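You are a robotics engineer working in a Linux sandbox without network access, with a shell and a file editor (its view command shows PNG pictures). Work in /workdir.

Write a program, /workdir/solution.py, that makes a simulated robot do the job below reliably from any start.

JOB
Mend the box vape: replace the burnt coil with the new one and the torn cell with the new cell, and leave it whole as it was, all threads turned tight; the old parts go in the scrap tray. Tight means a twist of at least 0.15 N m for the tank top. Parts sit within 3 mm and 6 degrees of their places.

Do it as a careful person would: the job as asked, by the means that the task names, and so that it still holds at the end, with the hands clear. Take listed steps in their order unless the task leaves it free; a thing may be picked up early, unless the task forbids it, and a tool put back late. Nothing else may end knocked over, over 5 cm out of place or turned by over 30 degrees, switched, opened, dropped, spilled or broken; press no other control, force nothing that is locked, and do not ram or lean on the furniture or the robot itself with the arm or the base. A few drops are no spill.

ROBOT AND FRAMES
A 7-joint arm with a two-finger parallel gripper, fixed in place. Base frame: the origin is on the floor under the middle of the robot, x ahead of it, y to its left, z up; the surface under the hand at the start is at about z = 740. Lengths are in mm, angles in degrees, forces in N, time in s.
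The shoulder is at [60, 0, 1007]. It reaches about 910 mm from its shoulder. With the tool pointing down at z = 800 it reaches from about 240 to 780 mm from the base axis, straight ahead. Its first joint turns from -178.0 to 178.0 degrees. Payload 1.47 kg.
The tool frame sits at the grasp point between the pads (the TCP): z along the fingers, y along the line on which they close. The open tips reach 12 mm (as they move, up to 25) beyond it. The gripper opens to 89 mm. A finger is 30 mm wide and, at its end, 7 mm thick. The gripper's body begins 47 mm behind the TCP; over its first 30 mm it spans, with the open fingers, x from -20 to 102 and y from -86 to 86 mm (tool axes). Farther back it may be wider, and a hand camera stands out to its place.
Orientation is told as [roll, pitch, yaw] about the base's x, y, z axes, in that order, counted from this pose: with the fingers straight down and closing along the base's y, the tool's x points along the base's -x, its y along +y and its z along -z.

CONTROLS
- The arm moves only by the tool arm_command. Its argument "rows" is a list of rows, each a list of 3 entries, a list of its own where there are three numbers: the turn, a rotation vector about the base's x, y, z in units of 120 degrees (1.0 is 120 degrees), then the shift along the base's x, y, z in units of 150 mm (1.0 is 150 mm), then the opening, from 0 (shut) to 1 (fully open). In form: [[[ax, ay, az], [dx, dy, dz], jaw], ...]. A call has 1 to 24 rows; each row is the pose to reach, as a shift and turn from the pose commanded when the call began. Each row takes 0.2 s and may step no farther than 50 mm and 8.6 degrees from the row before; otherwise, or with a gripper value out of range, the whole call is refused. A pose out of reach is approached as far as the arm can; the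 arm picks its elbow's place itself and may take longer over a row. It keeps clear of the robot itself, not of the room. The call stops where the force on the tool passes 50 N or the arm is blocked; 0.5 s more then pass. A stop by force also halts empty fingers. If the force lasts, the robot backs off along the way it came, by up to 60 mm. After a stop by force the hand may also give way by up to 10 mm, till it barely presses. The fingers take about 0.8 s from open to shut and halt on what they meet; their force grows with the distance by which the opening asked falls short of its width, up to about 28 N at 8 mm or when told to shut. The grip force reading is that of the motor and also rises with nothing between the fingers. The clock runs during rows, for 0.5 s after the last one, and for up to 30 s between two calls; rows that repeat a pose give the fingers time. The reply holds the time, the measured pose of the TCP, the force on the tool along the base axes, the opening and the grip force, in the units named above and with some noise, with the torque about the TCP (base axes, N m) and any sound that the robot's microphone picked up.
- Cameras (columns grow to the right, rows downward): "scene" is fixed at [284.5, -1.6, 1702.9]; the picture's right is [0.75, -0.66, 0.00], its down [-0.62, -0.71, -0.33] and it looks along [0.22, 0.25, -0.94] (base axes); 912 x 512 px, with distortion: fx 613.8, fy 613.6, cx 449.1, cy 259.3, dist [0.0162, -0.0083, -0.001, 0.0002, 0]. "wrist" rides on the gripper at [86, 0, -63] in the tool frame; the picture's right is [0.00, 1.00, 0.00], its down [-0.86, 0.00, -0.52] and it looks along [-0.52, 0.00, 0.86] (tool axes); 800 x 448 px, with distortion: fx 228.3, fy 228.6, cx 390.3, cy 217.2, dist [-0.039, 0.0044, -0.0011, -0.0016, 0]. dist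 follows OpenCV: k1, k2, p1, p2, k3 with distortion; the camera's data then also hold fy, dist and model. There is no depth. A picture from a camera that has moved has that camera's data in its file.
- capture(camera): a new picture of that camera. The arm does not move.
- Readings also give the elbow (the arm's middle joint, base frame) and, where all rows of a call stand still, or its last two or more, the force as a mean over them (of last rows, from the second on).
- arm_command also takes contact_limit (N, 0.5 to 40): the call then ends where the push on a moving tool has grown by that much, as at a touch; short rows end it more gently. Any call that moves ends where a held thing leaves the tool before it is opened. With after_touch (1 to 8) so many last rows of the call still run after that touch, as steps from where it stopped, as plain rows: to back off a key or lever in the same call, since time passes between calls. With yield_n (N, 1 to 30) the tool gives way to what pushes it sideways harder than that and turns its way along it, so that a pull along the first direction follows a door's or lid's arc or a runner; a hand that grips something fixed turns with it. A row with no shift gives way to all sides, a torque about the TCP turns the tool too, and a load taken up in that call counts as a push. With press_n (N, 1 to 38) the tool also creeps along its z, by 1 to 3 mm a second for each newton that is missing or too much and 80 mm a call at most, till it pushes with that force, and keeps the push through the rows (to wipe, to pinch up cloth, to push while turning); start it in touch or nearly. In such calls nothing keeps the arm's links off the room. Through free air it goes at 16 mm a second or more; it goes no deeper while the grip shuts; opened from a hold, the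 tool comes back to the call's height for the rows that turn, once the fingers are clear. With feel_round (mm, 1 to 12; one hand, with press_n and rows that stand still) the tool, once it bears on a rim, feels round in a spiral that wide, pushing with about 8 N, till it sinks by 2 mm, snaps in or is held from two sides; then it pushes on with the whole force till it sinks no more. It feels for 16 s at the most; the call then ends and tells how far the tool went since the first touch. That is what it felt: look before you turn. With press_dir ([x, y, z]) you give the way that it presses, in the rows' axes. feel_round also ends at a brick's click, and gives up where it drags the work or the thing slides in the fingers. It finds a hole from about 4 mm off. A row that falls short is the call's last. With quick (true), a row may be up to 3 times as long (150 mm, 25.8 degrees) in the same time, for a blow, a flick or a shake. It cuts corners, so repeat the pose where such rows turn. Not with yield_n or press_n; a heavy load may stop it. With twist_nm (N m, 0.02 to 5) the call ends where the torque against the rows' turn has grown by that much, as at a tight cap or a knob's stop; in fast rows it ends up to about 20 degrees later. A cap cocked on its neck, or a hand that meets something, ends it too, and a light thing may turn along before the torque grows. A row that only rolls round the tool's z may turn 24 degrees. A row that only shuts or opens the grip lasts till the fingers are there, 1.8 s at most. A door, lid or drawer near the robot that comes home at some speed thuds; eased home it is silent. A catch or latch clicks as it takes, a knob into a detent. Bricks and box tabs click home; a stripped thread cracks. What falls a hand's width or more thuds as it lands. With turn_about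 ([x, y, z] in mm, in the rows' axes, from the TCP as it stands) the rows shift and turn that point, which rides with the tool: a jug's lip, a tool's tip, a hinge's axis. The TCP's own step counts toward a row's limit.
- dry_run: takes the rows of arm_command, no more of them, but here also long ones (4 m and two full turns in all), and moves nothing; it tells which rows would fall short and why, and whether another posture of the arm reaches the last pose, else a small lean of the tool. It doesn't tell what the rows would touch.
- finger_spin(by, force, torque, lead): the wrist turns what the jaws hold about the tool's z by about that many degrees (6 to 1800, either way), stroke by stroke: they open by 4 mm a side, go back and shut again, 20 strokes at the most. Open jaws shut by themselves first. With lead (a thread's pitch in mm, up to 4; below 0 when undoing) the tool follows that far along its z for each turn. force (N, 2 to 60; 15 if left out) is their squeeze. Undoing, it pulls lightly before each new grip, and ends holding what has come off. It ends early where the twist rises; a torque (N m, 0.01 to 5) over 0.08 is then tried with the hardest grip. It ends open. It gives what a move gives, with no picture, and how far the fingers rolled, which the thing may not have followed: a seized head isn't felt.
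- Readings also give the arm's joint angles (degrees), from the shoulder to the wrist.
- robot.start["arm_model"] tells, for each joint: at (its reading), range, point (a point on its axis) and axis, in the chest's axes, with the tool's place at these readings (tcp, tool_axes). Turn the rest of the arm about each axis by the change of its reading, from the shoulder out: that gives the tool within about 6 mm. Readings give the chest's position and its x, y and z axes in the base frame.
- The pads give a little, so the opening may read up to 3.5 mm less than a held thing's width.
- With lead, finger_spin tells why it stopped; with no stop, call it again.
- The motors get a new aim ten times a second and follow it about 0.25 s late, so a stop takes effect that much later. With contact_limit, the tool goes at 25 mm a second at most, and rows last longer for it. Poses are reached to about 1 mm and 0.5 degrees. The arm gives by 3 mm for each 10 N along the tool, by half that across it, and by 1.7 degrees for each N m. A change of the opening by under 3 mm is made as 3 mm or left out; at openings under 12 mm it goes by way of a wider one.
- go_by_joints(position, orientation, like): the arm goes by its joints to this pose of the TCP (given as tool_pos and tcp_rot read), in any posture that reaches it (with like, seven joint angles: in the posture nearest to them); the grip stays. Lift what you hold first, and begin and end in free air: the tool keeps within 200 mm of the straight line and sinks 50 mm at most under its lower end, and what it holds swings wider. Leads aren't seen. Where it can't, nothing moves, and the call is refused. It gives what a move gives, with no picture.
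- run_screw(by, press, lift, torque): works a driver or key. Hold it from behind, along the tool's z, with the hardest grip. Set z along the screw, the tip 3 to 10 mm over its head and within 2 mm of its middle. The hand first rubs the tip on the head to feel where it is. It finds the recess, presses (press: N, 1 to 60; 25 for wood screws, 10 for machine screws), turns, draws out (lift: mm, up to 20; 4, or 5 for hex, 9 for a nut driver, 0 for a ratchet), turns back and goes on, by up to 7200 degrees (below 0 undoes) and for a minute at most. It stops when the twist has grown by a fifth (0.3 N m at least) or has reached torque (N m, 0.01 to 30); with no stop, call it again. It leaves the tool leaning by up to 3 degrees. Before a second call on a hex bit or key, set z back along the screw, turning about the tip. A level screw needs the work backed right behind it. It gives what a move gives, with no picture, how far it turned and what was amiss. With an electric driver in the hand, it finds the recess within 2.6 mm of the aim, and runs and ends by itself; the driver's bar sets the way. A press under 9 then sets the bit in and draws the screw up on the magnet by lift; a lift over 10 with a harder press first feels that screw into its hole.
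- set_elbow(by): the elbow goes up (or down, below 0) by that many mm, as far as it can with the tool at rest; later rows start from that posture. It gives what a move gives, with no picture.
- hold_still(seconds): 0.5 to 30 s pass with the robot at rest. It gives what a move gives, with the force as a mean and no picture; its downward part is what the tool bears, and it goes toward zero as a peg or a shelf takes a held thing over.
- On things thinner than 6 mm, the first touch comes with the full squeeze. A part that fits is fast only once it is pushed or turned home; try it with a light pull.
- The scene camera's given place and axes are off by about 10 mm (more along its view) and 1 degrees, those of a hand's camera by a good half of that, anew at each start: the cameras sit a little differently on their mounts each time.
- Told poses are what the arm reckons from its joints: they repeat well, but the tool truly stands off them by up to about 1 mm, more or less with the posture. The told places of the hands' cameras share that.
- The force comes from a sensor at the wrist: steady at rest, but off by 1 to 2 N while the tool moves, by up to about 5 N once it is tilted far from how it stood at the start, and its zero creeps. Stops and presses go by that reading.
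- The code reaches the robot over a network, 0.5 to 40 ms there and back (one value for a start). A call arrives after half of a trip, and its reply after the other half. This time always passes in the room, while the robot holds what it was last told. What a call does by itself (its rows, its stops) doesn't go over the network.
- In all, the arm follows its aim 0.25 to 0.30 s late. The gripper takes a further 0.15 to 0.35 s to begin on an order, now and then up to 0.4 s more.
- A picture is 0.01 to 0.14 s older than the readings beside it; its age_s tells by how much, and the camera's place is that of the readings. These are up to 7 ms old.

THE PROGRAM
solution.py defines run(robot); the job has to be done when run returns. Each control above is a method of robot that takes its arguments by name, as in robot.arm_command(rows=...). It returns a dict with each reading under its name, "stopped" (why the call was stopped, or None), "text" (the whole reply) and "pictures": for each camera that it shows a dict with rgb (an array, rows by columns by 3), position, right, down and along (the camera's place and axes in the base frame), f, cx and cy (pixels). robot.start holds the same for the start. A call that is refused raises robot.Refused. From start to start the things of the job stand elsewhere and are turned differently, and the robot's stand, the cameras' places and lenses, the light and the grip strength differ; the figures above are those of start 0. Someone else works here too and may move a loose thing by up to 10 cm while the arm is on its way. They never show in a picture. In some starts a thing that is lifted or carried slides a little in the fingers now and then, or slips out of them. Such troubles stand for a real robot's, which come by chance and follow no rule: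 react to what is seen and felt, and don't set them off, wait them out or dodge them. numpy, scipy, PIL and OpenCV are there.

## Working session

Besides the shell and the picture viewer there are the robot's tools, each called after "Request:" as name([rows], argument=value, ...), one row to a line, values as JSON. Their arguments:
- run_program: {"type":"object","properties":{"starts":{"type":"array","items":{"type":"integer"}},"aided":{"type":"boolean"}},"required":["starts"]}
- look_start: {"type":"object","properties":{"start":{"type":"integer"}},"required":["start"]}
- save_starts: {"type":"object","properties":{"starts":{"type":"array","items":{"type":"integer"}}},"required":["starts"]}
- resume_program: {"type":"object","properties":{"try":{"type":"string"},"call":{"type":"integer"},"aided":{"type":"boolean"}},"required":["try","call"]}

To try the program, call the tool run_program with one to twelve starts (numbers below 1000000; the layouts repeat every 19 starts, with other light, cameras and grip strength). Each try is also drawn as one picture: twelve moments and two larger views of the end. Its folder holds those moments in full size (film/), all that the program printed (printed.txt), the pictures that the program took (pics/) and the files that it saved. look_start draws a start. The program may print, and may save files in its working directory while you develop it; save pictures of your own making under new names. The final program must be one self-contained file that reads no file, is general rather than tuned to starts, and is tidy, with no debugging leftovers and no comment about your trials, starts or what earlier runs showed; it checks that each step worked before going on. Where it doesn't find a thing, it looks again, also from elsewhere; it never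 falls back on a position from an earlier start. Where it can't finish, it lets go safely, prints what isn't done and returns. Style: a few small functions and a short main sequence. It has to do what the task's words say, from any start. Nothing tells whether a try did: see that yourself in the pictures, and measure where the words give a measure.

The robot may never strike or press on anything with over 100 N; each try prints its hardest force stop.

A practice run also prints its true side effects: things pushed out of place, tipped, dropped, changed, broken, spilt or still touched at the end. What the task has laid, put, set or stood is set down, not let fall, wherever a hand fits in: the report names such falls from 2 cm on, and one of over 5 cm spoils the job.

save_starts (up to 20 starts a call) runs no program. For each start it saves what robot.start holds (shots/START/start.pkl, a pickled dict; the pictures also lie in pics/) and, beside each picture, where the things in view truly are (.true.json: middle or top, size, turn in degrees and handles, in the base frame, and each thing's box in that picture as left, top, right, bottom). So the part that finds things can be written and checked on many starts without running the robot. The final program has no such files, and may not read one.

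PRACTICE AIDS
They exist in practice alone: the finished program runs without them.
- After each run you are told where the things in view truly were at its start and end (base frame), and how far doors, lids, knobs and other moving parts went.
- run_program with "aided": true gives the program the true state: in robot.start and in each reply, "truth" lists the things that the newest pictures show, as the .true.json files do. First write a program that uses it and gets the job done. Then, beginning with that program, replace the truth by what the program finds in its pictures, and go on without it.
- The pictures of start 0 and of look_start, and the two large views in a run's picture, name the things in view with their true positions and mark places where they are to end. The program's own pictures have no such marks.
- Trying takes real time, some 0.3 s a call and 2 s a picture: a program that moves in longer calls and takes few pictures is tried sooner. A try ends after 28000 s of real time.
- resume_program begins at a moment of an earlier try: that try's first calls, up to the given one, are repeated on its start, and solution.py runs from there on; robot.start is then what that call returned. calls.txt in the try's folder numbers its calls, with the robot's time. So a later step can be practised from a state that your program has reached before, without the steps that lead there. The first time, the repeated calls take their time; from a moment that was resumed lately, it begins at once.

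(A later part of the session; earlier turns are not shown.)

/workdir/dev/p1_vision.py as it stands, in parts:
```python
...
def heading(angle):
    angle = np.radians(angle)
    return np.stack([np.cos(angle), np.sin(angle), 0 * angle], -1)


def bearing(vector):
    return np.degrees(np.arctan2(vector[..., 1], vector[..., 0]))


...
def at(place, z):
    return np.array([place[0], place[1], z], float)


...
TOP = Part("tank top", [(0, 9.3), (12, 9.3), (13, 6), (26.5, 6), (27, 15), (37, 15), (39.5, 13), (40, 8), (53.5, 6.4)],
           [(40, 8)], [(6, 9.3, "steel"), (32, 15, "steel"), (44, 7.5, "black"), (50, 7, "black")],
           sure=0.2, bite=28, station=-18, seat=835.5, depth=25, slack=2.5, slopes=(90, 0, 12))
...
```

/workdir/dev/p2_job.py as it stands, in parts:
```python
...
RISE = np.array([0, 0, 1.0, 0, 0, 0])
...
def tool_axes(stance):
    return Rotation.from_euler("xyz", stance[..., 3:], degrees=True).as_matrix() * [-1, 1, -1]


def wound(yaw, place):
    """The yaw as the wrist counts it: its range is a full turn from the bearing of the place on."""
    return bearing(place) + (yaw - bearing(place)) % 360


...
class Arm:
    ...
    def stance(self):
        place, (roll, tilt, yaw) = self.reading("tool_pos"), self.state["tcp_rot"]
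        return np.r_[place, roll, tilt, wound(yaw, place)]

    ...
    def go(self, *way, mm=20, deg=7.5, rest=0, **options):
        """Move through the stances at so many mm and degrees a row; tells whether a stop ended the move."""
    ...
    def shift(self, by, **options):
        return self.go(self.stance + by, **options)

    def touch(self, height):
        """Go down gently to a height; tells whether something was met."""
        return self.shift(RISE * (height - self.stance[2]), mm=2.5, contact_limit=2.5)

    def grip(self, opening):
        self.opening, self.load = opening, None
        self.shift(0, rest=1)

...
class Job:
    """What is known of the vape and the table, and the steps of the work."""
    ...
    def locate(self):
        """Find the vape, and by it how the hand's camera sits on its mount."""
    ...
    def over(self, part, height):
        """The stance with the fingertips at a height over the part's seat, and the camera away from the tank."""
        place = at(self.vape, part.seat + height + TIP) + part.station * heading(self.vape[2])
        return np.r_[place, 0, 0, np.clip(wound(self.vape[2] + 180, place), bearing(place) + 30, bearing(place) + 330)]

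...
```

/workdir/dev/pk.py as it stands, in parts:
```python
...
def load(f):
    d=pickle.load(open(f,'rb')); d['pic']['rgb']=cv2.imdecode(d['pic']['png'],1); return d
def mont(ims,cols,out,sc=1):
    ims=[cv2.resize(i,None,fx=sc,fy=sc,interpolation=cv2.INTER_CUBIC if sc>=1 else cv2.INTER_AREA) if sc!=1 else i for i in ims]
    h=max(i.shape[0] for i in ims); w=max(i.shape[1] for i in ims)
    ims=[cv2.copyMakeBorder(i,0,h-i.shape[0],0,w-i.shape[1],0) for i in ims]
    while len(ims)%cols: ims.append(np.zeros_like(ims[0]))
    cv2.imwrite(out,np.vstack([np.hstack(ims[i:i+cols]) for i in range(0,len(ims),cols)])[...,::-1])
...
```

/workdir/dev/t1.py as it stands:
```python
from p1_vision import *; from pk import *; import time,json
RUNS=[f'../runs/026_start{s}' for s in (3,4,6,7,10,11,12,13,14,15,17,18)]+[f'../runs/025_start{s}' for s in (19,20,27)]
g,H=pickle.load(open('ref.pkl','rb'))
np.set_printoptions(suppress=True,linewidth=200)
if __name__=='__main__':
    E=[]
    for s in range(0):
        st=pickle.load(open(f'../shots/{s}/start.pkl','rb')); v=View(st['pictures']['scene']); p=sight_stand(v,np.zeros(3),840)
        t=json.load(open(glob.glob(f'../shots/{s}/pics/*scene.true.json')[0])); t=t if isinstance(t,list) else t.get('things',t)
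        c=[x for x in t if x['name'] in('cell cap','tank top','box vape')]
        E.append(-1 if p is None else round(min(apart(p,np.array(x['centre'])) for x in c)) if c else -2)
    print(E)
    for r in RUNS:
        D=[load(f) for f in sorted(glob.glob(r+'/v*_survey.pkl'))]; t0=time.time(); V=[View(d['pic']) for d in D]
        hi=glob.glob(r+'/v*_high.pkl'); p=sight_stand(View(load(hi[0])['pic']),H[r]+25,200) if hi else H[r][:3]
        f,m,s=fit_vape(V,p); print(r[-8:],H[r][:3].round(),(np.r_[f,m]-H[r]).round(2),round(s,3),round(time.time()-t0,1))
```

```bash
cd /workdir/dev && cat lg.sh sm.py spy.py crops.py ov.py inject.py ed.py mk.sh; ls ../; ls ../runs 2>/dev/null | tail -20
```

```text
# lg.sh RUN [from-pattern]
grep -v "touch (.*= False\|look_round\|choose\|seize ( tank top\|take (\|leave (\|sight_stand\|END" /workdir/runs/$1/log.txt | sed -n "/${2:-fit_vape}/,\$p" | sed 's/  */ /g; s/(() /(/' | cut -c1-170
import sys,re,glob,os
for r in sorted(glob.glob(f'/workdir/runs/{sys.argv[1]}*'),key=lambda r:int(r.split('start')[1])):
    L=open(r+'/log.txt').read().split('\n'); P=open(r+'/printed.txt').read()
    ev=[l for l in L if re.search(r' (LOST|SHORT|DROP|MOVED|STOP|Traceback|swing_to)',l) and 'contact' not in l and ' t=0.0 ' not in l]
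    n=lambda k:sum(k in l for l in L)
    print(os.path.basename(r),P[:60].strip(),'| surveys',n(' look_round ('),'picks',n(' pick ('),'puts',n('>> put'),'probes',sum(1 for l in L if ' touch (' in l and '= True' in l))
    for l in ev[:int(sys.argv[2]) if len(sys.argv)>2 else 6]: print('    ',re.sub(' +',' ',l)[:150])


# ---------------------------------------------------------------- development wrapper
import pickle as _pickle, sys as _sys, time as _time, traceback as _tb
Rot=Rotation
_LOG=open('log.txt','w',buffering=1)
np.set_printoptions(suppress=True,precision=2,linewidth=200)
_DIA={'tank top':30,'tank glass':30,'cell cap':27.5,'burnt coil':13,'torn cell':18,'new coil':13,'new cell':18}
_WATCH=tuple(_DIA)+('spares holder','scrap tray','box vape')
class Spy:
    def __init__(s,robot):
        s._r=robot; s.start=robot.start; s.Refused=robot.Refused; s.n=0; s.calls=0; s.T={}; s.ref={}; s.last=robot.start; s.tag='x'; s.inhand=None; s.trace=[]
        s.note(robot.start,'start')
    def say(s,*a): print(f'#{s.calls} t={s.last.get("time")} v{s.n}',*a,file=_LOG)
    def note(s,r,name):
        if 'tool_pos' in r: s.last=r
        tr={t['name']:t for t in r.get('truth') or []}
        l=s.last
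        if 'tool_pos' not in l: return
        p=np.array(l['tool_pos']); R=Rot.from_euler('xyz',l['tcp_rot'],degrees=True).as_matrix()@np.diag([-1.,1,-1])
        for line in (r.get('text') or '').split('\n'):
            if line.startswith('heard'): s.say(line)
        if r.get('stopped') and 'as much as was asked' not in r['stopped'] and 'amount asked' not in r['stopped']: s.say('STOP',r['stopped'][:110],l['tool_pos'],l['ft_force'])
        s.T.update(tr)
        if 'short' in (r.get('text') or '') and name=='arm_command': s.say('SHORT',r['text'][:400].replace('\n',' | '),l['joint angles'])
        s.trace.append((s.calls,name,l.get('time'),l['tool_pos'],l['tcp_rot'],l['grip_width'],l['ft_force'],l['moment'],l['joint angles'],{n:(t.get('centre'),t.get('tilt'),t.get('yaw')) for n,t in tr.items() if n in _WATCH}))
        loc={n:R.T@(np.array(t['centre'],float)-p) for n,t in s.T.items() if n in _DIA}
        gripping=l['grip_force']>10 and l['grip_width']>3
        if s.inhand and not gripping:
            n=s.inhand[0]; s.inhand=None; s.ref[n]=s.T[n]
            if l['grip_width']<3: s.say('LOST',n,s.T[n]['centre'],'tilt',s.T[n].get('tilt'),'tcp',p)
        if gripping and not s.inhand:
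            c=[n for n in loc if abs(_DIA[n]-l['grip_width'])<2 and abs(loc[n][1])<5 and np.hypot(loc[n][0],loc[n][2]-25)<40]
            if c:
                n=min(c,key=lambda n:np.hypot(loc[n][0],loc[n][2]-22)); s.inhand=[n,loc[n]]
                if np.abs(loc[n][:2]).max()>1.6: s.say('held off',n,loc[n].round(1))
        if s.inhand and s.inhand[0] in tr:
            n=s.inhand[0]
            if np.abs(loc[n]-s.inhand[1]).max()>2.1:
                s.say('SLID',n,s.inhand[1].round(1),'->',loc[n].round(1),'tilt',s.T[n].get('tilt'),'w',l['grip_width'],'tcp',p); s.inhand[1]=loc[n]
        for n,t in tr.items():
            if n not in _WATCH: continue
            old=s.ref.setdefault(n,t)
            if s.inhand and s.inhand[0]==n: continue
            if np.abs(np.array(t['centre'])-old['centre']).max()>7:
                s.say('MOVED',n,old['centre'],'->',t['centre'],'tilt',t.get('tilt'),'yaw',old.get('yaw'),t.get('yaw'),'w',l['grip_width'],'tcp',p); s.ref[n]=t
    def __getattr__(s,name):
        f=getattr(s._r,name)
        def g(**k):
            r=f(**k); s.calls+=1
            s.note(r,name)
            if name=='capture':
                s.tag=_sys._getframe(2).f_code.co_name
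                pic=dict(r['pictures'][k['camera']]); pic['png']=cv2.imencode('.png',pic.pop('rgb'))[1]
                _pickle.dump(dict(pic=pic,pos=s.last['tool_pos'],rot=s.last['tcp_rot'],w=s.last['grip_width'],truth=dict(s.T),seen=[t['name'] for t in r.get('truth') or []],call=s.calls),open(f'v{s.n:03d}_{s.tag}.pkl','wb')); s.n+=1
            return r
        return g
_run=run
_SPY=[None]
def _fmt(x):
    if isinstance(x,Part): return x.name
    if isinstance(x,Load): return 'load'
    if isinstance(x,np.ndarray): return str(x.round(1)) if x.size<10 else f'[{len(x)}]'
    if isinstance(x,(float,np.floating)): return f'{x:.2f}'
    if isinstance(x,(tuple,list)): return '('+' '.join(_fmt(y) for y in x if not isinstance(y,View))+')'
    return '' if isinstance(x,(Job,Arm)) else getattr(x,'__name__',str(x))
def _watch(owner,name,extra=None,before=False):
    f=owner[name] if isinstance(owner,dict) else getattr(owner,name)
    def g(*a,**k):
        if before: _SPY[0].say('>>',name,_fmt(a))
        r=f(*a,**k)
        if not before and not (name=='refine' and len(a[0])>1 and not k): _SPY[0].say(name,_fmt(a),'=',_fmt(r),extra(a,r) if extra else '')
        return r
    g.__name__=name
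    if isinstance(owner,dict): owner[name]=g
    else: setattr(owner,name,g)
def _err(part,pose):
    t=_SPY[0].T.get(part.name)
    return '' if t is None or pose is None else f"err {(pose[:3]-t['centre']).round(1)} tilt {t.get('tilt')}"
_G=globals()
_watch(_G,'search',lambda a,r:_err(a[1],r[0])); _watch(_G,'refine',lambda a,r:_err(a[1],r[0])); _watch(_G,'fit_vape'); _watch(_G,'sight_stand')
for _n in ('bring','screw','press','check_scrap','put','seat','pop'): _watch(Job,_n,before=True)
for _n in ('feel','choose','look_round','pick','take','leave'): _watch(Job,_n)
_watch(Arm,'swing_to',before=True); _watch(Job,'screw',lambda a,r:''); _watch(Arm,'touch',lambda a,r:f'{a[0].stance[:3].round(1)} +{a[0].stance[2]-a[1]:.1f}')
_watch(Arm,'seize',lambda a,r:f"w {a[0].state['grip_width']} "+(_fmt(a[0].load.middle) if r else ''))
def run(robot):
    if 'tool_pos' not in robot.start: robot.start=robot.hold_still(seconds=0.5)
    spy=_SPY[0]=Spy(robot)
    try: _run(spy)
    except Exception: spy.say(_tb.format_exc()); print(_tb.format_exc()[-400:])
    finally:
        spy.say('LAST',spy.last['text'][:600].replace('\n',' | ')); spy.say('END',{n:(spy.T[n]['centre'],spy.T[n].get('tilt')) for n in _DIA if n in spy.T},'cpu',_time.process_time()); _pickle.dump(spy.trace,open('trace.pkl','wb'))
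from sol import *; from pk import *; import re,sys
def mount_of(r):
    l=[l for l in open(r+'/log.txt') if 'fit_vape' in l][-1]; b=re.findall(r'\[([^\]]*)\]',l.split('=',2)[2]); return np.array(b[0].split(),float),np.array(b[1].split(),float)
def crop(d,m,c,R=26,sc=5):
    v=View(d['pic'],m); im=cv2.undistort(d['pic']['rgb'],v.lens,np.array(d['pic']['dist'])); u=v.pixels(np.array(c,float))
    return cv2.resize(cv2.getRectSubPix(im,(2*R,2*R),(float(u[0]),float(u[1]))),None,fx=sc,fy=sc,interpolation=cv2.INTER_CUBIC)[::-1,::-1]
def pics(r,a,b): return [load(glob.glob(f'{r}/v{i:03d}_*.pkl')[0]) for i in range(a,b)]
if __name__=='__main__':
    ims=[]
    for r,a,n in (('029_start9',27,'new coil'),('027_start0',27,'new coil'),('029_start16',95,'burnt coil'),('029_start10',77,'burnt coil'),('029_start10',77,'torn cell')):
        r='../runs/'+r; m=mount_of(r)[1]
        for d in pics(r,a,a+5): ims.append(crop(d,m,d['truth'][n]['centre']) if 'coil' in n else crop(d,m,d['truth'][n]['centre'],43,3))
    mont(ims,5,'/tmp/a.png')
from ds import *
def overlay(d,m,part,p,R=40,sc=5):
    v=View(d['pic'],m); im=np.ascontiguousarray(crop(d,m,p[:3],R,sc)[::-1,::-1]); u=v.pixels(p[:3])
    s=unit(v.place-p[:3]); ax=axis_of(p); sd=unit(np.cross(ax,s)); F=np.array([np.cross(sd,ax),sd,ax]); row=int(round(np.degrees(np.arcsin(s@ax))/10))+9
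    P=p[:3]+part.edges[part.edges_seen[row],0]@F; f=v.follows(P,part.edges[part.edges_seen[row],1]@F)
    for q,g in zip(v.pixels(P),f): cv2.circle(im,tuple(int(x) for x in ((q-u)+R)*sc),2,(0,255,0) if g>.25 else (255,0,0),-1)
    return im[::-1,::-1]
if __name__=='__main__':
    R=pickle.load(open('/tmp/R.pkl','rb')); n=sys.argv[1]; part=PARTS[n]; ims=[]
    T=[x for x in R if x[2]==n and x[3] and x[6] is not None and x[5]<60 and x[7][4]==0]
    for r,f,_,ok,s,dist,p,tp,ev in T[:int(sys.argv[2])]:
        for d in pics(r,int(f[1:]),int(f[1:])+3): ims.append(overlay(d,calib(r)[1],part,p))
    mont(ims,3,'/tmp/b.png')

# ---- development only: drop parts on purpose
_rs=np.random.default_rng(int(_time.time()))
_dropped={}
_go=Arm.go
def _go2(self,*way,**k):
    if self.load and len(way)>10 and _sys._getframe(1).f_code.co_name=='travel':
        key=(self.load.part.name,_sys._getframe(2).f_code.co_name)
        if key not in _dropped and abs(self.stance[4])<3:
            _dropped[key]=1
            if _rs.random()<P_DROP:
                n=int(_rs.integers(8,55)); _go(self,*way[:n],**{**k,'rest':0}); v=unit(way[min(n+4,59)][:3]-way[n][:3])*20/150
                _SPY[0].say('DROP',key,self.stance.round())
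                self.robot.arm_command(rows=[[[0,0,0],list(v*(i+1)),(2*self.load.part.radius+10)/88.8] for i in range(2)])
                self.state=self.robot.arm_command(rows=[[[0,0,0],[0,0,0.1],0]]*2); self.load=None
                raise Slip
    return _go(self,*way,**k)
Arm.go=_go2
def _tfind(self,part):
    self.survey(self.last_seen.get(part,self.vape)); t=_SPY[0].T[part.name]
    if apart(np.array(t['centre']),self.last_seen.get(part,self.vape))>25: self.survey(np.array(t['centre']))
    t=_SPY[0].T[part.name]; _SPY[0].say('TRUTH',t)
    if t['foot_top_z'][0]>750: raise Trouble('on something')
    slope=90 if t['tilt']<25 else -90 if t['tilt']>155 else 90-t['tilt']
    if part is GLASS: slope=abs(slope)
    p=np.r_[t['centre'][:2],self.map.read(self.map.floor,np.array(t['centre']))[2]+part.below(slope),t['yaw']-90,slope]
    self.last_seen[part]=p; return p
if TRUE_FIND:
    Job.find=_tfind; SURE=0.05
def sub(f,*pairs):
    s=open(f).read()
    for a,b in zip(pairs[::2],pairs[1::2]):
        assert s.count(a)==1,(s.count(a),a)
        s=s.replace(a,b)
    open(f,'w').write(s)
cd /workdir/dev; cat p1_vision.py p2_job.py > sol.py; cat sol.py $1 > ../solution.py; python -m py_compile ../solution.py && wc -l sol.py
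__pycache__
dev
pics
runs
shots
solution.py
start0
tab.py
033_start3
034_start39
034_start40
034_start43
034_start45
034_start47
034_start48
034_start54
035_start41
035_start42
035_start43
035_start44
035_start45
035_start46
035_start48
035_start49
035_start50
035_start51
035_start52
035_start53
```

```bash
cd /workdir/dev && sh lg.sh 035_start43 "bring ( tank top seat" | cut -c1-220 | head -120
```

```text
#181 t=314.1 v39 >> bring ( tank top seat)
#192 t=330.4 v44 search (tank top [55]) = ([526.9 173.8 766.8 0. 90. ] 0.59) err [-0.1 -0.2 6.8] tilt 0
#196 t=337.6 v45 refine (tank top [526.9 173.8 766.8 0. 90. ]) = ([526.5 174.5 766.8 0. 90. ] 0.44) err [-0.5 0.5 6.8] tilt 0
#199 t=344.1 v45 pick ( tank top) = True 
#199 t=344.1 v45 >> seat ( tank top)
#201 t=349.3 v45 SLID tank top [ 0.7 -0.2 32.3] -> [ 0. 0.1 36.2] tilt 1 w 30.4 tcp [573. 183.1 881.2]
#205 t=358.6 v45 touch ( 879.80) = True [620.7 193.4 891.2] +11.4
#207 t=360.7 v45 MOVED new coil [620.0, 192.0, 837.0] -> [619.0, 194.0, 865.0] tilt 0 yaw 30.0 34.0 w 30.4 tcp [619.8 193.9 919.2]
#207 t=360.7 v45 MOVED tank glass [620.0, 193.0, 845.0] -> [620.0, 194.0, 873.0] tilt 0 yaw 49.0 48.0 w 30.4 tcp [619.8 193.9 919.2]
#207 t=360.7 v45 MOVED cell cap [620.0, 157.0, 831.0] -> [620.0, 158.0, 859.0] tilt 0 yaw -90.0 -90.0 w 30.4 tcp [619.8 193.9 919.2]
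#207 t=360.7 v45 MOVED box vape [620.0, 175.0, 790.0] -> [619.0, 176.0, 819.0] tilt 0 yaw -90.0 -90.0 w 30.4 tcp [619.8 193.9 919.2]
#208 t=364.0 v45 MOVED new coil [619.0, 194.0, 865.0] -> [620.0, 194.0, 837.0] tilt 0 yaw 34.0 34.0 w 30.4 tcp [619.9 193.7 891.3]
#208 t=364.0 v45 MOVED tank glass [620.0, 194.0, 873.0] -> [620.0, 194.0, 845.0] tilt 0 yaw 48.0 48.0 w 30.4 tcp [619.9 193.7 891.3]
#208 t=364.0 v45 MOVED cell cap [620.0, 158.0, 859.0] -> [620.0, 158.0, 831.0] tilt 0 yaw -90.0 -90.0 w 30.4 tcp [619.9 193.7 891.3]
#208 t=364.0 v45 MOVED box vape [619.0, 176.0, 819.0] -> [620.0, 175.0, 791.0] tilt 0 yaw -90.0 -90.0 w 30.4 tcp [619.9 193.7 891.3]
#208 t=364.0 v45 touch ( 879.80) = True [619.9 193.7 891.3] +11.5
#210 t=365.9 v45 MOVED new coil [620.0, 194.0, 837.0] -> [620.0, 192.0, 863.0] tilt 0 yaw 34.0 34.0 w 30.4 tcp [619.9 191.8 917.2]
#210 t=365.9 v45 MOVED tank glass [620.0, 194.0, 845.0] -> [620.0, 192.0, 871.0] tilt 0 yaw 48.0 49.0 w 30.4 tcp [619.9 191.8 917.2]
#210 t=365.9 v45 MOVED cell cap [620.0, 158.0, 831.0] -> [620.0, 156.0, 857.0] tilt 0 yaw -90.0 -90.0 w 30.4 tcp [619.9 191.8 917.2]
#210 t=365.9 v45 MOVED box vape [620.0, 175.0, 791.0] -> [620.0, 174.0, 817.0] tilt 0 yaw -90.0 -90.0 w 30.4 tcp [619.9 191.8 917.2]
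#211 t=369.0 v45 MOVED new coil [620.0, 192.0, 863.0] -> [620.0, 192.0, 837.0] tilt 0 yaw 34.0 33.0 w 30.4 tcp [620. 191.9 891.4]
#211 t=369.0 v45 MOVED tank glass [620.0, 192.0, 871.0] -> [620.0, 192.0, 845.0] tilt 0 yaw 49.0 48.0 w 30.4 tcp [620. 191.9 891.4]
#211 t=369.0 v45 MOVED cell cap [620.0, 156.0, 857.0] -> [620.0, 156.0, 831.0] tilt 0 yaw -90.0 -90.0 w 30.4 tcp [620. 191.9 891.4]
#211 t=369.0 v45 MOVED box vape [620.0, 174.0, 817.0] -> [620.0, 174.0, 791.0] tilt 0 yaw -90.0 -90.0 w 30.4 tcp [620. 191.9 891.4]
#211 t=369.0 v45 touch ( 879.80) = True [620. 191.9 891.4] +11.6
#213 t=371.0 v45 MOVED new coil [620.0, 192.0, 837.0] -> [621.0, 194.0, 864.0] tilt 0 yaw 33.0 34.0 w 30.4 tcp [621.1 193.9 917.7]
#213 t=371.0 v45 MOVED tank glass [620.0, 192.0, 845.0] -> [621.0, 194.0, 872.0] tilt 0 yaw 48.0 49.0 w 30.4 tcp [621.1 193.9 917.7]
#213 t=371.0 v45 MOVED cell cap [620.0, 156.0, 831.0] -> [621.0, 158.0, 857.0] tilt 0 yaw -90.0 -90.0 w 30.4 tcp [621.1 193.9 917.7]
#213 t=371.0 v45 MOVED box vape [620.0, 174.0, 791.0] -> [621.0, 176.0, 817.0] tilt 0 yaw -90.0 -90.0 w 30.4 tcp [621.1 193.9 917.7]
#214 t=372.6 v45 touch ( 879.80) = True [621.3 193.7 910.7] +30.9
#217 t=377.0 v45 MOVED new coil [621.0, 194.0, 864.0] -> [619.0, 193.0, 842.0] tilt 0 yaw 34.0 34.0 w 30.4 tcp [619.5 192.3 895.7]
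#217 t=377.0 v45 MOVED tank glass [621.0, 194.0, 872.0] -> [619.0, 193.0, 850.0] tilt 0 yaw 49.0 49.0 w 30.4 tcp [619.5 192.3 895.7]
#217 t=377.0 v45 MOVED cell cap [621.0, 158.0, 857.0] -> [619.0, 157.0, 835.0] tilt 0 yaw -90.0 -90.0 w 30.4 tcp [619.5 192.3 895.7]
#217 t=377.0 v45 MOVED box vape [621.0, 176.0, 817.0] -> [619.0, 175.0, 795.0] tilt 0 yaw -90.0 -90.0 w 30.4 tcp [619.5 192.3 895.7]
#217 t=377.0 v45 touch ( 879.80) = True [619.5 192.3 895.7] +15.9
#220 t=382.0 v45 touch ( 879.80) = True [621.8 192.9 891.6] +11.8
#222 t=384.1 v45 MOVED new coil [619.0, 193.0, 842.0] -> [620.0, 195.0, 866.0] tilt 1 yaw 34.0 31.0 w 30.4 tcp [620.4 195.3 920.2]
#222 t=384.1 v45 MOVED tank glass [619.0, 193.0, 850.0] -> [620.0, 195.0, 874.0] tilt 1 yaw 49.0 54.0 w 30.4 tcp [620.4 195.3 920.2]
#222 t=384.1 v45 MOVED cell cap [619.0, 157.0, 835.0] -> [620.0, 159.0, 859.0] tilt 1 yaw -90.0 -90.0 w 30.4 tcp [620.4 195.3 920.2]
#222 t=384.1 v45 MOVED box vape [619.0, 175.0, 795.0] -> [619.0, 178.0, 819.0] tilt 1 yaw -90.0 -90.0 w 30.4 tcp [620.4 195.3 920.2]
#223 t=385.8 v45 MOVED new coil [620.0, 195.0, 866.0] -> [620.0, 194.0, 857.0] tilt 1 yaw 31.0 31.0 w 30.4 tcp [620.3 194.1 911.6]
#223 t=385.8 v45 MOVED tank glass [620.0, 195.0, 874.0] -> [620.0, 194.0, 865.0] tilt 1 yaw 54.0 54.0 w 30.4 tcp [620.3 194.1 911.6]
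#223 t=385.8 v45 MOVED cell cap [620.0, 159.0, 859.0] -> [620.0, 158.0, 851.0] tilt 1 yaw -90.0 -90.0 w 30.4 tcp [620.3 194.1 911.6]
#223 t=385.8 v45 MOVED box vape [619.0, 178.0, 819.0] -> [619.0, 176.0, 811.0] tilt 1 yaw -90.0 -90.0 w 30.4 tcp [620.3 194.1 911.6]
#223 t=385.8 v45 touch ( 879.80) = True [620.3 194.1 911.6] +31.8
#226 t=389.0 v45 touch ( 879.80) = True [620. 192.2 911. ] +31.2
#229 t=392.1 v45 touch ( 879.80) = True [622.4 192.6 911.2] +31.4
#232 t=395.1 v45 touch ( 879.80) = True [618.4 194.5 913.3] +33.5
#235 t=398.5 v45 touch ( 879.80) = True [621.2 191.7 911.3] +31.5
#238 t=401.4 v45 touch ( 879.80) = True [621.1 195.9 913.3] +33.5
#241 t=404.2 v45 touch ( 879.80) = True [618.3 191.4 914.2] +34.4
#244 t=407.3 v45 touch ( 879.80) = True [621.6 192.5 911.8] +32.0
#247 t=410.1 v45 touch ( 879.80) = True [618.7 195.7 913.8] +34.0
#250 t=412.8 v45 touch ( 879.80) = True [619.8 191.7 914.3] +34.5
#253 t=416.0 v45 touch ( 879.80) = True [622.6 194.4 913.1] +33.3
#256 t=418.7 v45 touch ( 879.80) = True [617.5 193.5 914.1] +34.3
#259 t=421.9 v45 touch ( 879.80) = True [622.3 190.8 910.4] +30.6
#262 t=424.7 v45 touch ( 879.80) = True [619.9 195.5 913.2] +33.4
#265 t=427.8 v45 touch ( 879.80) = True [619.8 190.8 911.6] +31.8
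#268 t=430.5 v45 touch ( 879.80) = True [623.7 194.4 915. ] +35.2
#271 t=433.3 v45 touch ( 879.80) = True [617.2 194.5 914.4] +34.6
#274 t=437.9 v45 MOVED new coil [620.0, 194.0, 857.0] -> [621.0, 191.0, 838.0] tilt 2 yaw 31.0 32.0 w 30.4 tcp [621.1 189.9 892.7]
#274 t=437.9 v45 MOVED tank glass [620.0, 194.0, 865.0] -> [621.0, 190.0, 846.0] tilt 2 yaw 54.0 54.0 w 30.4 tcp [621.1 189.9 892.7]
#274 t=437.9 v45 MOVED cell cap [620.0, 158.0, 851.0] -> [621.0, 155.0, 831.0] tilt 2 yaw -90.0 -90.0 w 30.4 tcp [621.1 189.9 892.7]
#274 t=437.9 v45 MOVED box vape [619.0, 176.0, 811.0] -> [620.0, 174.0, 791.0] tilt 2 yaw -90.0 -90.0 w 30.4 tcp [621.1 189.9 892.7]
#274 t=437.9 v45 touch ( 879.80) = True [621.1 189.9 892.7] +12.9
#277 t=441.8 v45 touch ( 879.80) = True [621.6 195.7 905.2] +25.4
#279 t=443.4 v45 >> put ( tank top)
#282 t=449.7 v45 touch ( 784.30) = True [526.1 254.2 796.2] +11.9
#295 t=469.7 v50 touch ( 784.30) = True [526.5 222. 796.1] +11.8
#308 t=488.9 v55 search (tank top [57]) = ([527.6 221.7 766.8 0. 90. ] 0.58) err [ 0.6 -0.3 6.8] tilt 0
#313 t=502.5 v56 refine (tank top [527.6 221.7 766.8 0. 90. ]) = ([528.1 222.5 766.8 0. 90. ] 0.40) err [1.1 0.5 6.8] tilt 0
#316 t=508.7 v56 pick ( tank top) = True 
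#316 t=508.7 v56 >> seat ( tank top)
#322 t=523.2 v56 touch ( 880.50) = True [619.6 194. 888.2] +7.7
#327 t=532.4 v56 touch ( 910.00) = True [620.1 192.9 914. ] +4.0
#328 t=533.2 v56 feel ( tank top) = 0.00 
#328 t=533.2 v56 >> screw ()
#382 t=610.8 v56 screw () = False 
#382 t=610.8 v56 >> bring ( cell cap put)
#399 t=645.9 v61 seize ( cell cap [620.1 156.8 830.5 0. 90. ]) = True w 27.6 [ 0.3 -0. 18.7]
#399 t=645.9 v61 >> pop ()
#412 t=656.1 v61 heard: pop
#414 t=658.7 v61 >> put ( cell cap)
#418 t=671.4 v61 touch ( 761.20) = True [526.7 189.3 769.2] +8.0
#420 t=674.4 v61 >> bring ( torn cell put)
#437 t=704.3 v66 seize ( torn cell [620.1 156.8 803.5 0. 90. ]) = True w 17.6 [-0.1 0. 44.1]
#438 t=706.4 v66 >> put ( torn cell)
#441 t=713.8 v66 touch ( 812.60) = True [590.5 -34.3 820.5] +7.9
#443 t=717.4 v66 >> bring ( new cell seat)
#454 t=734.5 v71 search (new cell [28]) = ([667.5 211.9 772.5 0. 90. ] 0.02) err [-33.5 -82.1 0.5] tilt 0
#454 t=734.5 v71 search (new cell [2187]) = ([701.8 293.7 772.5 0. 90. ] 0.48) err [ 0.8 -0.3 0.5] tilt 0
#464 t=750.8 v76 search (new cell [47]) = ([701.4 293.8 772.5 0. 90. ] 0.42) err [ 0.4 -0.2 0.5] tilt 0
#468 t=757.4 v77 refine (new cell [701.4 293.8 772.5 0. 90. ]) = ([701.1 294.1 772.5 0. 90. ] 0.66) err [0.1 0.1 0.5] tilt 0
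#468 t=757.4 v77 refine (new cell [701.4 293.8 772.5 180. -90. ]) = ([704.2 290.1 772.5 180. -90. ] 0.42) err [ 3.2 -3.9 0.5] tilt 0
#471 t=763.0 v77 held off new cell [-5.3 -0.3 42.9]
#471 t=763.0 v77 seize ( new cell [701.1 294.1 772.5 0. 90. ]) = True w 18.1 [-5.4 -0. 43.3]
#471 t=763.0 v77 pick ( new cell) = True 
#471 t=763.0 v77 >> seat ( new cell)
#471 t=763.0 v77 >> put ( new cell)
#475 t=773.0 v77 touch ( 807.80) = True [522.7 113.9 815.6] +7.8
#478 t=779.9 v77 >> swing_to ( [485.2 120.8 0. ] 40.00)
#491 t=800.9 v82 search (new cell [50]) = ([526.5 111. 772.5 0. 90. ] 0.42) err [0.5 1. 0.5] tilt 0
#495 t=806.8 v83 refine (new cell [526.5 111. 772.5 0. 90. ]) = ([526.2 110.9 772.5 0. 90. ] 0.45) err [0.2 0.9 0.5] tilt 0
#495 t=806.8 v83 refine (new cell [526.5 111. 772.5 180. -90. ]) = ([521.9 114.2 772.5 180. -90. ] 0.29) err [-4.1 4.2 0.5] tilt 0
#498 t=812.0 v83 seize ( new cell [526.2 110.9 772.5 0. 90. ]) = True w 18.1 [ 0.7 -0. 43.3]
#498 t=812.0 v83 pick ( new cell) = True 
#498 t=812.0 v83 >> seat ( new cell)
#504 t=828.4 v83 touch ( 838.80) = True [620.4 157.8 894.1] +55.3
#508 t=835.9 v83 touch ( 838.80) = True [619.9 157.6 846.9] +8.1
#515 t=848.6 v83 touch ( 857.00) = True [620.1 156.1 860.6] +3.6
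#516 t=849.4 v83 feel ( new cell) = -0.40 
#516 t=849.4 v83 >> bring ( cell cap seat)
#528 t=867.2 v88 search (cell cap [103]) = ([525.6 190.5 750.5 0. 90. ] 0.65) err [-0.4 0.5 0.5] tilt 0
#532 t=877.9 v89 refine (cell cap [525.6 190.5 750.5 0. 90. ]) = ([526.6 190.5 750.5 0. 90. ] 0.40) err [0.6 0.5 0.5] tilt 0
#532 t=877.9 v89 refine (cell cap [525.6 190.5 750.5 180. -90. ]) = ([526.4 191.8 750.5 180. -90. ] 0.10) err [0.4 1.8 0.5] tilt 0
#535 t=883.0 v89 seize ( cell cap [526.6 190.5 750.5 0. 90. ]) = True w 27.2 [-0.3 0. 19.2]
#535 t=883.0 v89 pick ( cell cap) = True 
#535 t=883.0 v89 >> seat ( cell cap)
#541 t=899.6 v89 touch ( 842.70) = True [620.1 156.9 851. ] +8.3
```

```bash
cd /workdir/dev && sh lg.sh 035_start53 "bring ( cell cap put" | cut -c1-200 | head -120; cat pk.py ds.py
```

```text
#267 t=443.2 v45 >> bring ( cell cap put)
#284 t=477.8 v50 seize ( cell cap [619.9 156.8 830.5 0. 90. ]) = True w 27.6 [ 0.1 0. 18.6]
#284 t=477.8 v50 >> pop ()
#297 t=487.2 v50 heard: pop
#299 t=489.7 v50 >> put ( cell cap)
#303 t=502.3 v50 touch ( 761.10) = True [528.1 203.3 768.7] +7.6
#305 t=504.9 v50 >> bring ( torn cell put)
#322 t=535.1 v55 seize ( torn cell [619.9 156.8 803.5 0. 90. ]) = True w 18.0 [ 0.3 -0. 44.3]
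#323 t=537.0 v55 >> put ( torn cell)
#326 t=544.9 v55 touch ( 812.81) = True [592.2 -36.2 820.6] +7.8
#328 t=548.3 v55 >> bring ( new cell seat)
#339 t=565.0 v60 search (new cell [25]) = ([662.8 207.3 772.5 0. 90. ] 0.02) err [ 65.8 -226.7 0.5] tilt 0
#339 t=565.0 v60 search (new cell [2216]) = ([597.9 434. 772.5 0. 90. ] 0.36) err [0.9 0. 0.5] tilt 0
#349 t=582.4 v65 search (new cell [198]) = ([597.2 434.3 772.5 0. 90. ] 0.55) err [0.2 0.3 0.5] tilt 0
#353 t=588.2 v66 refine (new cell [597.2 434.3 772.5 0. 90. ]) = ([596.9 434.4 772.5 0. 90. ] 0.60) err [-0.1 0.4 0.5] tilt 0
#353 t=588.2 v66 refine (new cell [597.2 434.3 772.5 180. -90. ]) = ([595.8 426.4 772.5 180. -90. ] 0.41) err [-1.2 -7.6 0.5] tilt 0
#356 t=593.2 v66 seize ( new cell [596.9 434.4 772.5 0. 90. ]) = True w 18.0 [-0.1 0. 43.8]
#356 t=593.2 v66 pick ( new cell) = True 
#356 t=593.2 v66 >> seat ( new cell)
#363 t=612.5 v66 touch ( 839.30) = True [620.5 156.5 847.3] +8.0
#370 t=625.4 v66 touch ( 857.00) = True [620.3 157. 860.5] +3.5
#371 t=626.1 v66 feel ( new cell) = -0.50 
#371 t=626.1 v66 >> bring ( cell cap seat)
#383 t=643.5 v71 search (cell cap [104]) = ([527.8 203.9 750.5 0. 90. ] 0.68) err [-0.2 -0.1 0.5] tilt 0
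#387 t=652.6 v72 refine (cell cap [527.8 203.9 750.5 0. 90. ]) = ([527.1 203.8 750.5 0. 90. ] 0.59) err [-0.9 -0.2 0.5] tilt 0
#387 t=652.6 v72 refine (cell cap [527.8 203.9 750.5 180. -90. ]) = ([526.5 204.1 750.5 180. -90. ] 0.21) err [-1.5 0.1 0.5] tilt 0
#390 t=658.1 v72 seize ( cell cap [527.1 203.8 750.5 0. 90. ]) = True w 27.6 [-0.2 -0. 18.8]
#390 t=658.1 v72 pick ( cell cap) = True 
#390 t=658.1 v72 >> seat ( cell cap)
#391 t=659.8 v72 STOP stopped in row 5: the held thing left the tool; the commanded pose is now the measured one [527.2, 204.9, 847.2] [-0.9, 0.5, 0.3]
#391 t=659.8 v72 LOST cell cap [568.0, 218.0, 750.0] tilt 0 tcp [527.2 204.9 847.2]
#402 t=675.2 v77 search (cell cap [114]) = ([567.9 217.8 750.5 0. 90. ] 0.56) err [-0.1 -0.2 0.5] tilt 0
#407 t=687.6 v78 refine (cell cap [567.9 217.8 750.5 0. 90. ]) = ([567.9 220.7 750.5 0. 90. ] 0.01) err [-0.1 2.7 0.5] tilt 0
#407 t=687.6 v78 refine (cell cap [567.9 217.8 750.5 180. -90. ]) = ([570. 209.7 750.5 180. -90. ] 0.01) err [ 2. -8.3 0.5] tilt 0
#407 t=687.6 v78 pick ( cell cap) = False 
#419 t=705.9 v83 search (cell cap [177]) = ([568.4 217.7 750.5 0. 90. ] 0.62) err [ 0.4 -0.3 0.5] tilt 0
#423 t=716.5 v83 touch ( 796.00) = True [568.9 217.3 805.3] +9.3
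#423 t=716.5 v83 pick ( cell cap) = False 
#435 t=732.8 v88 search (cell cap [196]) = ([568.6 218.3 750.5 0. 90. ] 0.56) err [0.6 0.3 0.5] tilt 0
#440 t=745.5 v89 refine (cell cap [568.6 218.3 750.5 0. 90. ]) = ([567.7 218.7 750.5 0. 90. ] 0.01) err [-0.3 0.7 0.5] tilt 0
#440 t=745.5 v89 refine (cell cap [568.6 218.3 750.5 180. -90. ]) = ([567.7 199.4 750.5 180. -90. ] 0.01) err [ -0.3 -18.6 0.5] tilt 0
#440 t=745.5 v89 pick ( cell cap) = False 
#452 t=763.8 v94 search (cell cap [202]) = ([568.6 217.9 750.5 0. 90. ] 0.56) err [ 0.6 -0.1 0.5] tilt 0
#456 t=774.8 v94 touch ( 796.00) = True [569.1 217.6 805.4] +9.4
#456 t=774.8 v94 pick ( cell cap) = False 
#468 t=791.8 v99 search (cell cap [204]) = ([568.7 217.8 750.5 0. 90. ] 0.59) err [ 0.7 -0.2 0.5] tilt 0
#473 t=804.0 v100 refine (cell cap [568.7 217.8 750.5 0. 90. ]) = ([568.4 219.1 750.5 0. 90. ] 0.01) err [0.4 1.1 0.5] tilt 0
#473 t=804.0 v100 refine (cell cap [568.7 217.8 750.5 180. -90. ]) = ([567. 203.7 750.5 180. -90. ] 0.01) err [ -1. -14.3 0.5] tilt 0
#473 t=804.0 v100 pick ( cell cap) = False 
#485 t=822.2 v105 search (cell cap [201]) = ([568.4 218.1 750.5 0. 90. ] 0.61) err [0.4 0.1 0.5] tilt 0
#491 t=837.5 v106 refine (cell cap [568.4 218.1 750.5 0. 90. ]) = ([564.8 218.8 750.5 0. 90. ] 0.09) err [-3.2 0.8 0.5] tilt 0
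#491 t=837.5 v106 refine (cell cap [568.4 218.1 750.5 180. -90. ]) = ([567.1 218. 750.5 180. -90. ] 0.10) err [-0.9 0. 0.5] tilt 0
#491 t=837.5 v106 pick ( cell cap) = False 
#503 t=856.8 v111 search (cell cap [197]) = ([569. 218.1 750.5 0. 90. ] 0.56) err [1. 0.1 0.5] tilt 0
#509 t=872.0 v112 refine (cell cap [569. 218.1 750.5 0. 90. ]) = ([565.3 218.6 750.5 0. 90. ] 0.10) err [-2.7 0.6 0.5] tilt 0
#509 t=872.0 v112 refine (cell cap [569. 218.1 750.5 180. -90. ]) = ([570.4 217.3 750.5 180. -90. ] 0.12) err [ 2.4 -0.7 0.5] tilt 0
#509 t=872.0 v112 pick ( cell cap) = False 
#521 t=891.3 v117 search (cell cap [184]) = ([568.7 217.8 750.5 0. 90. ] 0.59) err [ 0.7 -0.2 0.5] tilt 0
#527 t=906.5 v118 refine (cell cap [568.7 217.8 750.5 0. 90. ]) = ([568.9 217.8 750.5 0. 90. ] 0.11) err [ 0.9 -0.2 0.5] tilt 0
#527 t=906.5 v118 refine (cell cap [568.7 217.8 750.5 180. -90. ]) = ([569.5 217.7 750.5 180. -90. ] 0.12) err [ 1.5 -0.3 0.5] tilt 0
#527 t=906.5 v118 pick ( cell cap) = False 
#539 t=925.8 v123 search (cell cap [203]) = ([568.4 217.9 750.5 0. 90. ] 0.59) err [ 0.4 -0.1 0.5] tilt 0
#545 t=941.3 v124 refine (cell cap [568.4 217.9 750.5 0. 90. ]) = ([564.9 218.9 750.5 0. 90. ] 0.10) err [-3.1 0.9 0.5] tilt 0
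#545 t=941.3 v124 refine (cell cap [568.4 217.9 750.5 180. -90. ]) = ([568.8 217.9 750.5 180. -90. ] 0.13) err [ 0.8 -0.1 0.5] tilt 0
#545 t=941.3 v124 pick ( cell cap) = False 
#546 t=944.8 v124 LAST time: 944.8 | tool_pos: [568.6, 218.3, 930.5] | tcp_rot: [0.0, 0.1, -179.0] | ft_force: [-0.8, 0.4, 0.8] | moment: [-0.04, -0.12, -0.02] | grip_wid
import pickle,glob,cv2,numpy as np
def load(f):
    d=pickle.load(open(f,'rb')); d['pic']['rgb']=cv2.imdecode(d['pic']['png'],1); return d
def mont(ims,cols,out,sc=1):
    ims=[cv2.resize(i,None,fx=sc,fy=sc,interpolation=cv2.INTER_CUBIC if sc>=1 else cv2.INTER_AREA) if sc!=1 else i for i in ims]
    h=max(i.shape[0] for i in ims); w=max(i.shape[1] for i in ims)
    ims=[cv2.copyMakeBorder(i,0,h-i.shape[0],0,w-i.shape[1],0) for i in ims]
    while len(ims)%cols: ims.append(np.zeros_like(ims[0]))
    cv2.imwrite(out,np.vstack([np.hstack(ims[i:i+cols]) for i in range(0,len(ims),cols)])[...,::-1])
def lab(im,t):
    im=np.ascontiguousarray(im); cv2.putText(im,t,(4,14),0,0.45,(255,0,0),1); return im
from crops import *
import t1,os
PARTS={p.name:p for p in (NEW_COIL,OLD_COIL,NEW_CELL,OLD_CELL,TOP,GLASS,CAP)}
def calib(r): return (t1.H[r][:3],t1.H[r][3:]) if r in t1.H else mount_of(r)
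def true_pose(d,part,vape):
    t=d['truth'].get(part.name)
    if t is None or t['centre'][2]>790 or (d['w']<2*part.radius+3 and apart(np.array(t['centre']),np.array(d['pos']))<30): return None
    fl=744.5 if t['foot_top_z'][0]>742.5 else 740
    if t['tilt']<10: return np.r_[t['centre'][:2],fl+part.height/2,0,90]
    if abs(t['tilt']-90)<15: return np.r_[t['centre'][:2],fl+part.radius,t['yaw']-90,0]
def surveys(r):
    fs=sorted(glob.glob(r+'/v*_survey.pkl'))
    if fs: return [fs]
    fs=sorted(glob.glob(r+'/v*_look_round.pkl')); out=[]; cur=[]
    for f in fs:
        k=int(os.path.basename(f)[1:4])
        if cur and k!=last+1: cur=[]
        cur.append(f); last=k
        if len(cur)==5: out.append(cur); cur=[]
    return out
NEW=[r for r in sorted(glob.glob('../runs/0[2-9]*')) if os.path.exists(r+'/log.txt') and glob.glob(r+'/v*_look_round.pkl')]
```

```bash
cd /workdir/dev && cat > /tmp/a.py <<'E'
import sys; sys.path.insert(0,'/workdir/dev')
from pk import *
r='/workdir/runs/035_start53'
ims=[]
for i in (78,89,106,118,73,75):
    d=load(glob.glob(f'{r}/v{i-1 if i>77 else i:03d}_*.pkl')[0]); print(i,d['pos'],d['rot'])
    ims.append(d['pic']['rgb'])
mont(ims,2,'/tmp/a.png')
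E
python /tmp/a.py; grep -n "choose" ../runs/035_start53/log.txt | tail -12 | cut -c1-200
```

```text
78 [568.8, 217.6, 796.2] [0.3, 0.0, 140.8]
89 [568.6, 218.9, 796.1] [0.2, -0.1, 140.9]
106 [568.8, 218.1, 795.4] [-0.3, -0.1, -178.8]
118 [569.1, 217.9, 796.2] [-0.1, 0.2, -179.2]
73 [553.1, 208.3, 929.5] [-0.1, 0.1, -86.5]
75 [547.9, 222.3, 929.4] [0.0, -0.1, 129.4]
110:#323 t=537.0 v55 choose ( [480] [480]) = (546.94 [591.9 -36.7 820.8   0.    0.2  96.4]) 
118:#349 t=582.4 v65 choose ( [124] [124]) = (74.23 [597.2 434.3 816.5   0.    0.   76. ]) 
135:#383 t=643.5 v71 choose ( [124] [124]) = (264.19 [527.8 203.9 769.    0.    0.  341.1]) 
147:#402 t=675.2 v77 choose ( [124] [124]) = (328.18 [567.9 217.8 769.    0.    0.  141. ]) 
154:#419 t=705.9 v83 choose ( [124] [124]) = (324.20 [568.4 217.7 769.    0.    0.  341. ]) 
159:#435 t=732.8 v88 choose ( [124] [124]) = (328.19 [568.6 218.3 769.    0.    0.  141. ]) 
166:#452 t=763.8 v94 choose ( [124] [124]) = (325.20 [568.6 217.9 769.    0.    0.  321. ]) 
171:#468 t=791.8 v99 choose ( [124] [124]) = (328.19 [568.7 217.8 769.    0.    0.  141. ]) 
178:#485 t=822.2 v105 choose ( [124] [124]) = (332.21 [568.4 218.1 769.    0.    0.  181. ]) 
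185:#503 t=856.8 v111 choose ( [124] [124]) = (332.20 [569.  218.1 769.    0.    0.  181. ]) 
192:#521 t=891.3 v117 choose ( [124] [124]) = (332.22 [568.7 217.8 769.    0.    0.  181. ]) 
199:#539 t=925.8 v123 choose ( [124] [124]) = (332.21 [568.4 217.9 769.    0.    0.  181. ]) 
```

View /tmp/a.png

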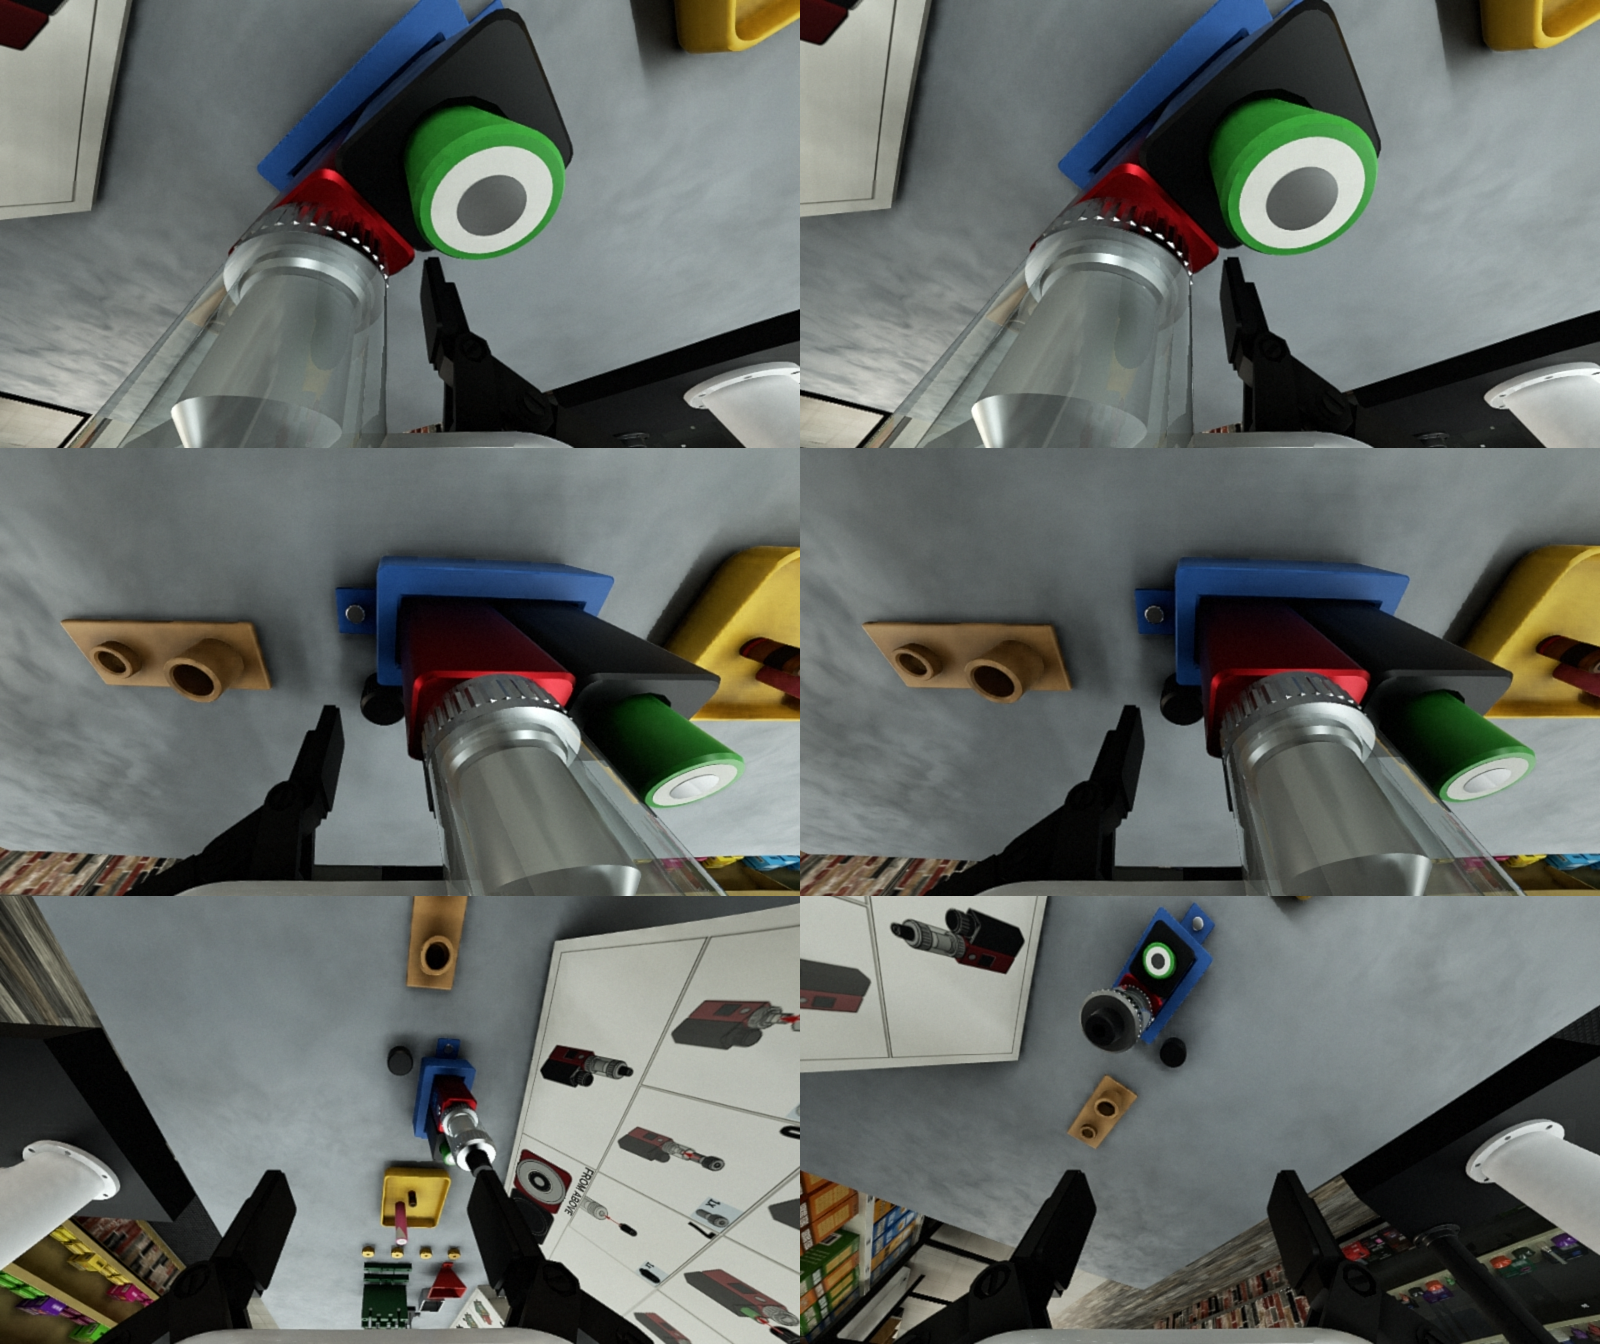

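```bash
cd /workdir/dev && cat > probe.py <<'E'

def _run(robot):
    job=Job(robot); job.locate(); arm=job.arm
    arm.grip(42)
    tank=job.over(TOP,0)
    pts=[(x,y) for y in (0,30,55,-30,-55) for x in (-36,-44,-52,-60,-68,-76,36,44,52,60,70,80,95,110)]+[(0,y) for y in (60,70,80,90,-60,-70,-80,-90)]
    out=[]
    for sign in (-1,1):
      for x,y in pts:
        if (x<0)!=(sign<0): continue
        # keep the fingers on the robot's side of the vape, beyond the tank end
        away=job.vape[2]+180+45*np.sign(heading(job.vape[2]+90)@-tank[:3])
        yaw=away-np.degrees(np.arctan2(-y,x))
        s=np.r_[tank[:3],0,0,0]; s[5]=wound(yaw,tank)
        if not 25<s[5]-bearing(tank)<335: continue
        s[:3]-=tool_axes(s)@np.array([x,y,0]); s[2]=925
        arm.go(np.r_[arm.stance[:2],925,arm.stance[3:]]); arm.go(s,deg=8)
        arm.go(np.r_[s[:2],905,s[3:]])
        t=arm.touch(772); z=arm.stance[2]
        loc=tool_axes(arm.stance).T@(at(tank,886.6)-arm.stance[:3])
        print((x,y),t,loc.round(1),arm.state['moment'])
        arm.shift(RISE*10,mm=5)
E
cat p1_vision.py p2_job.py spy.py probe.py > ../solution.py
```

```text
(no output)
```

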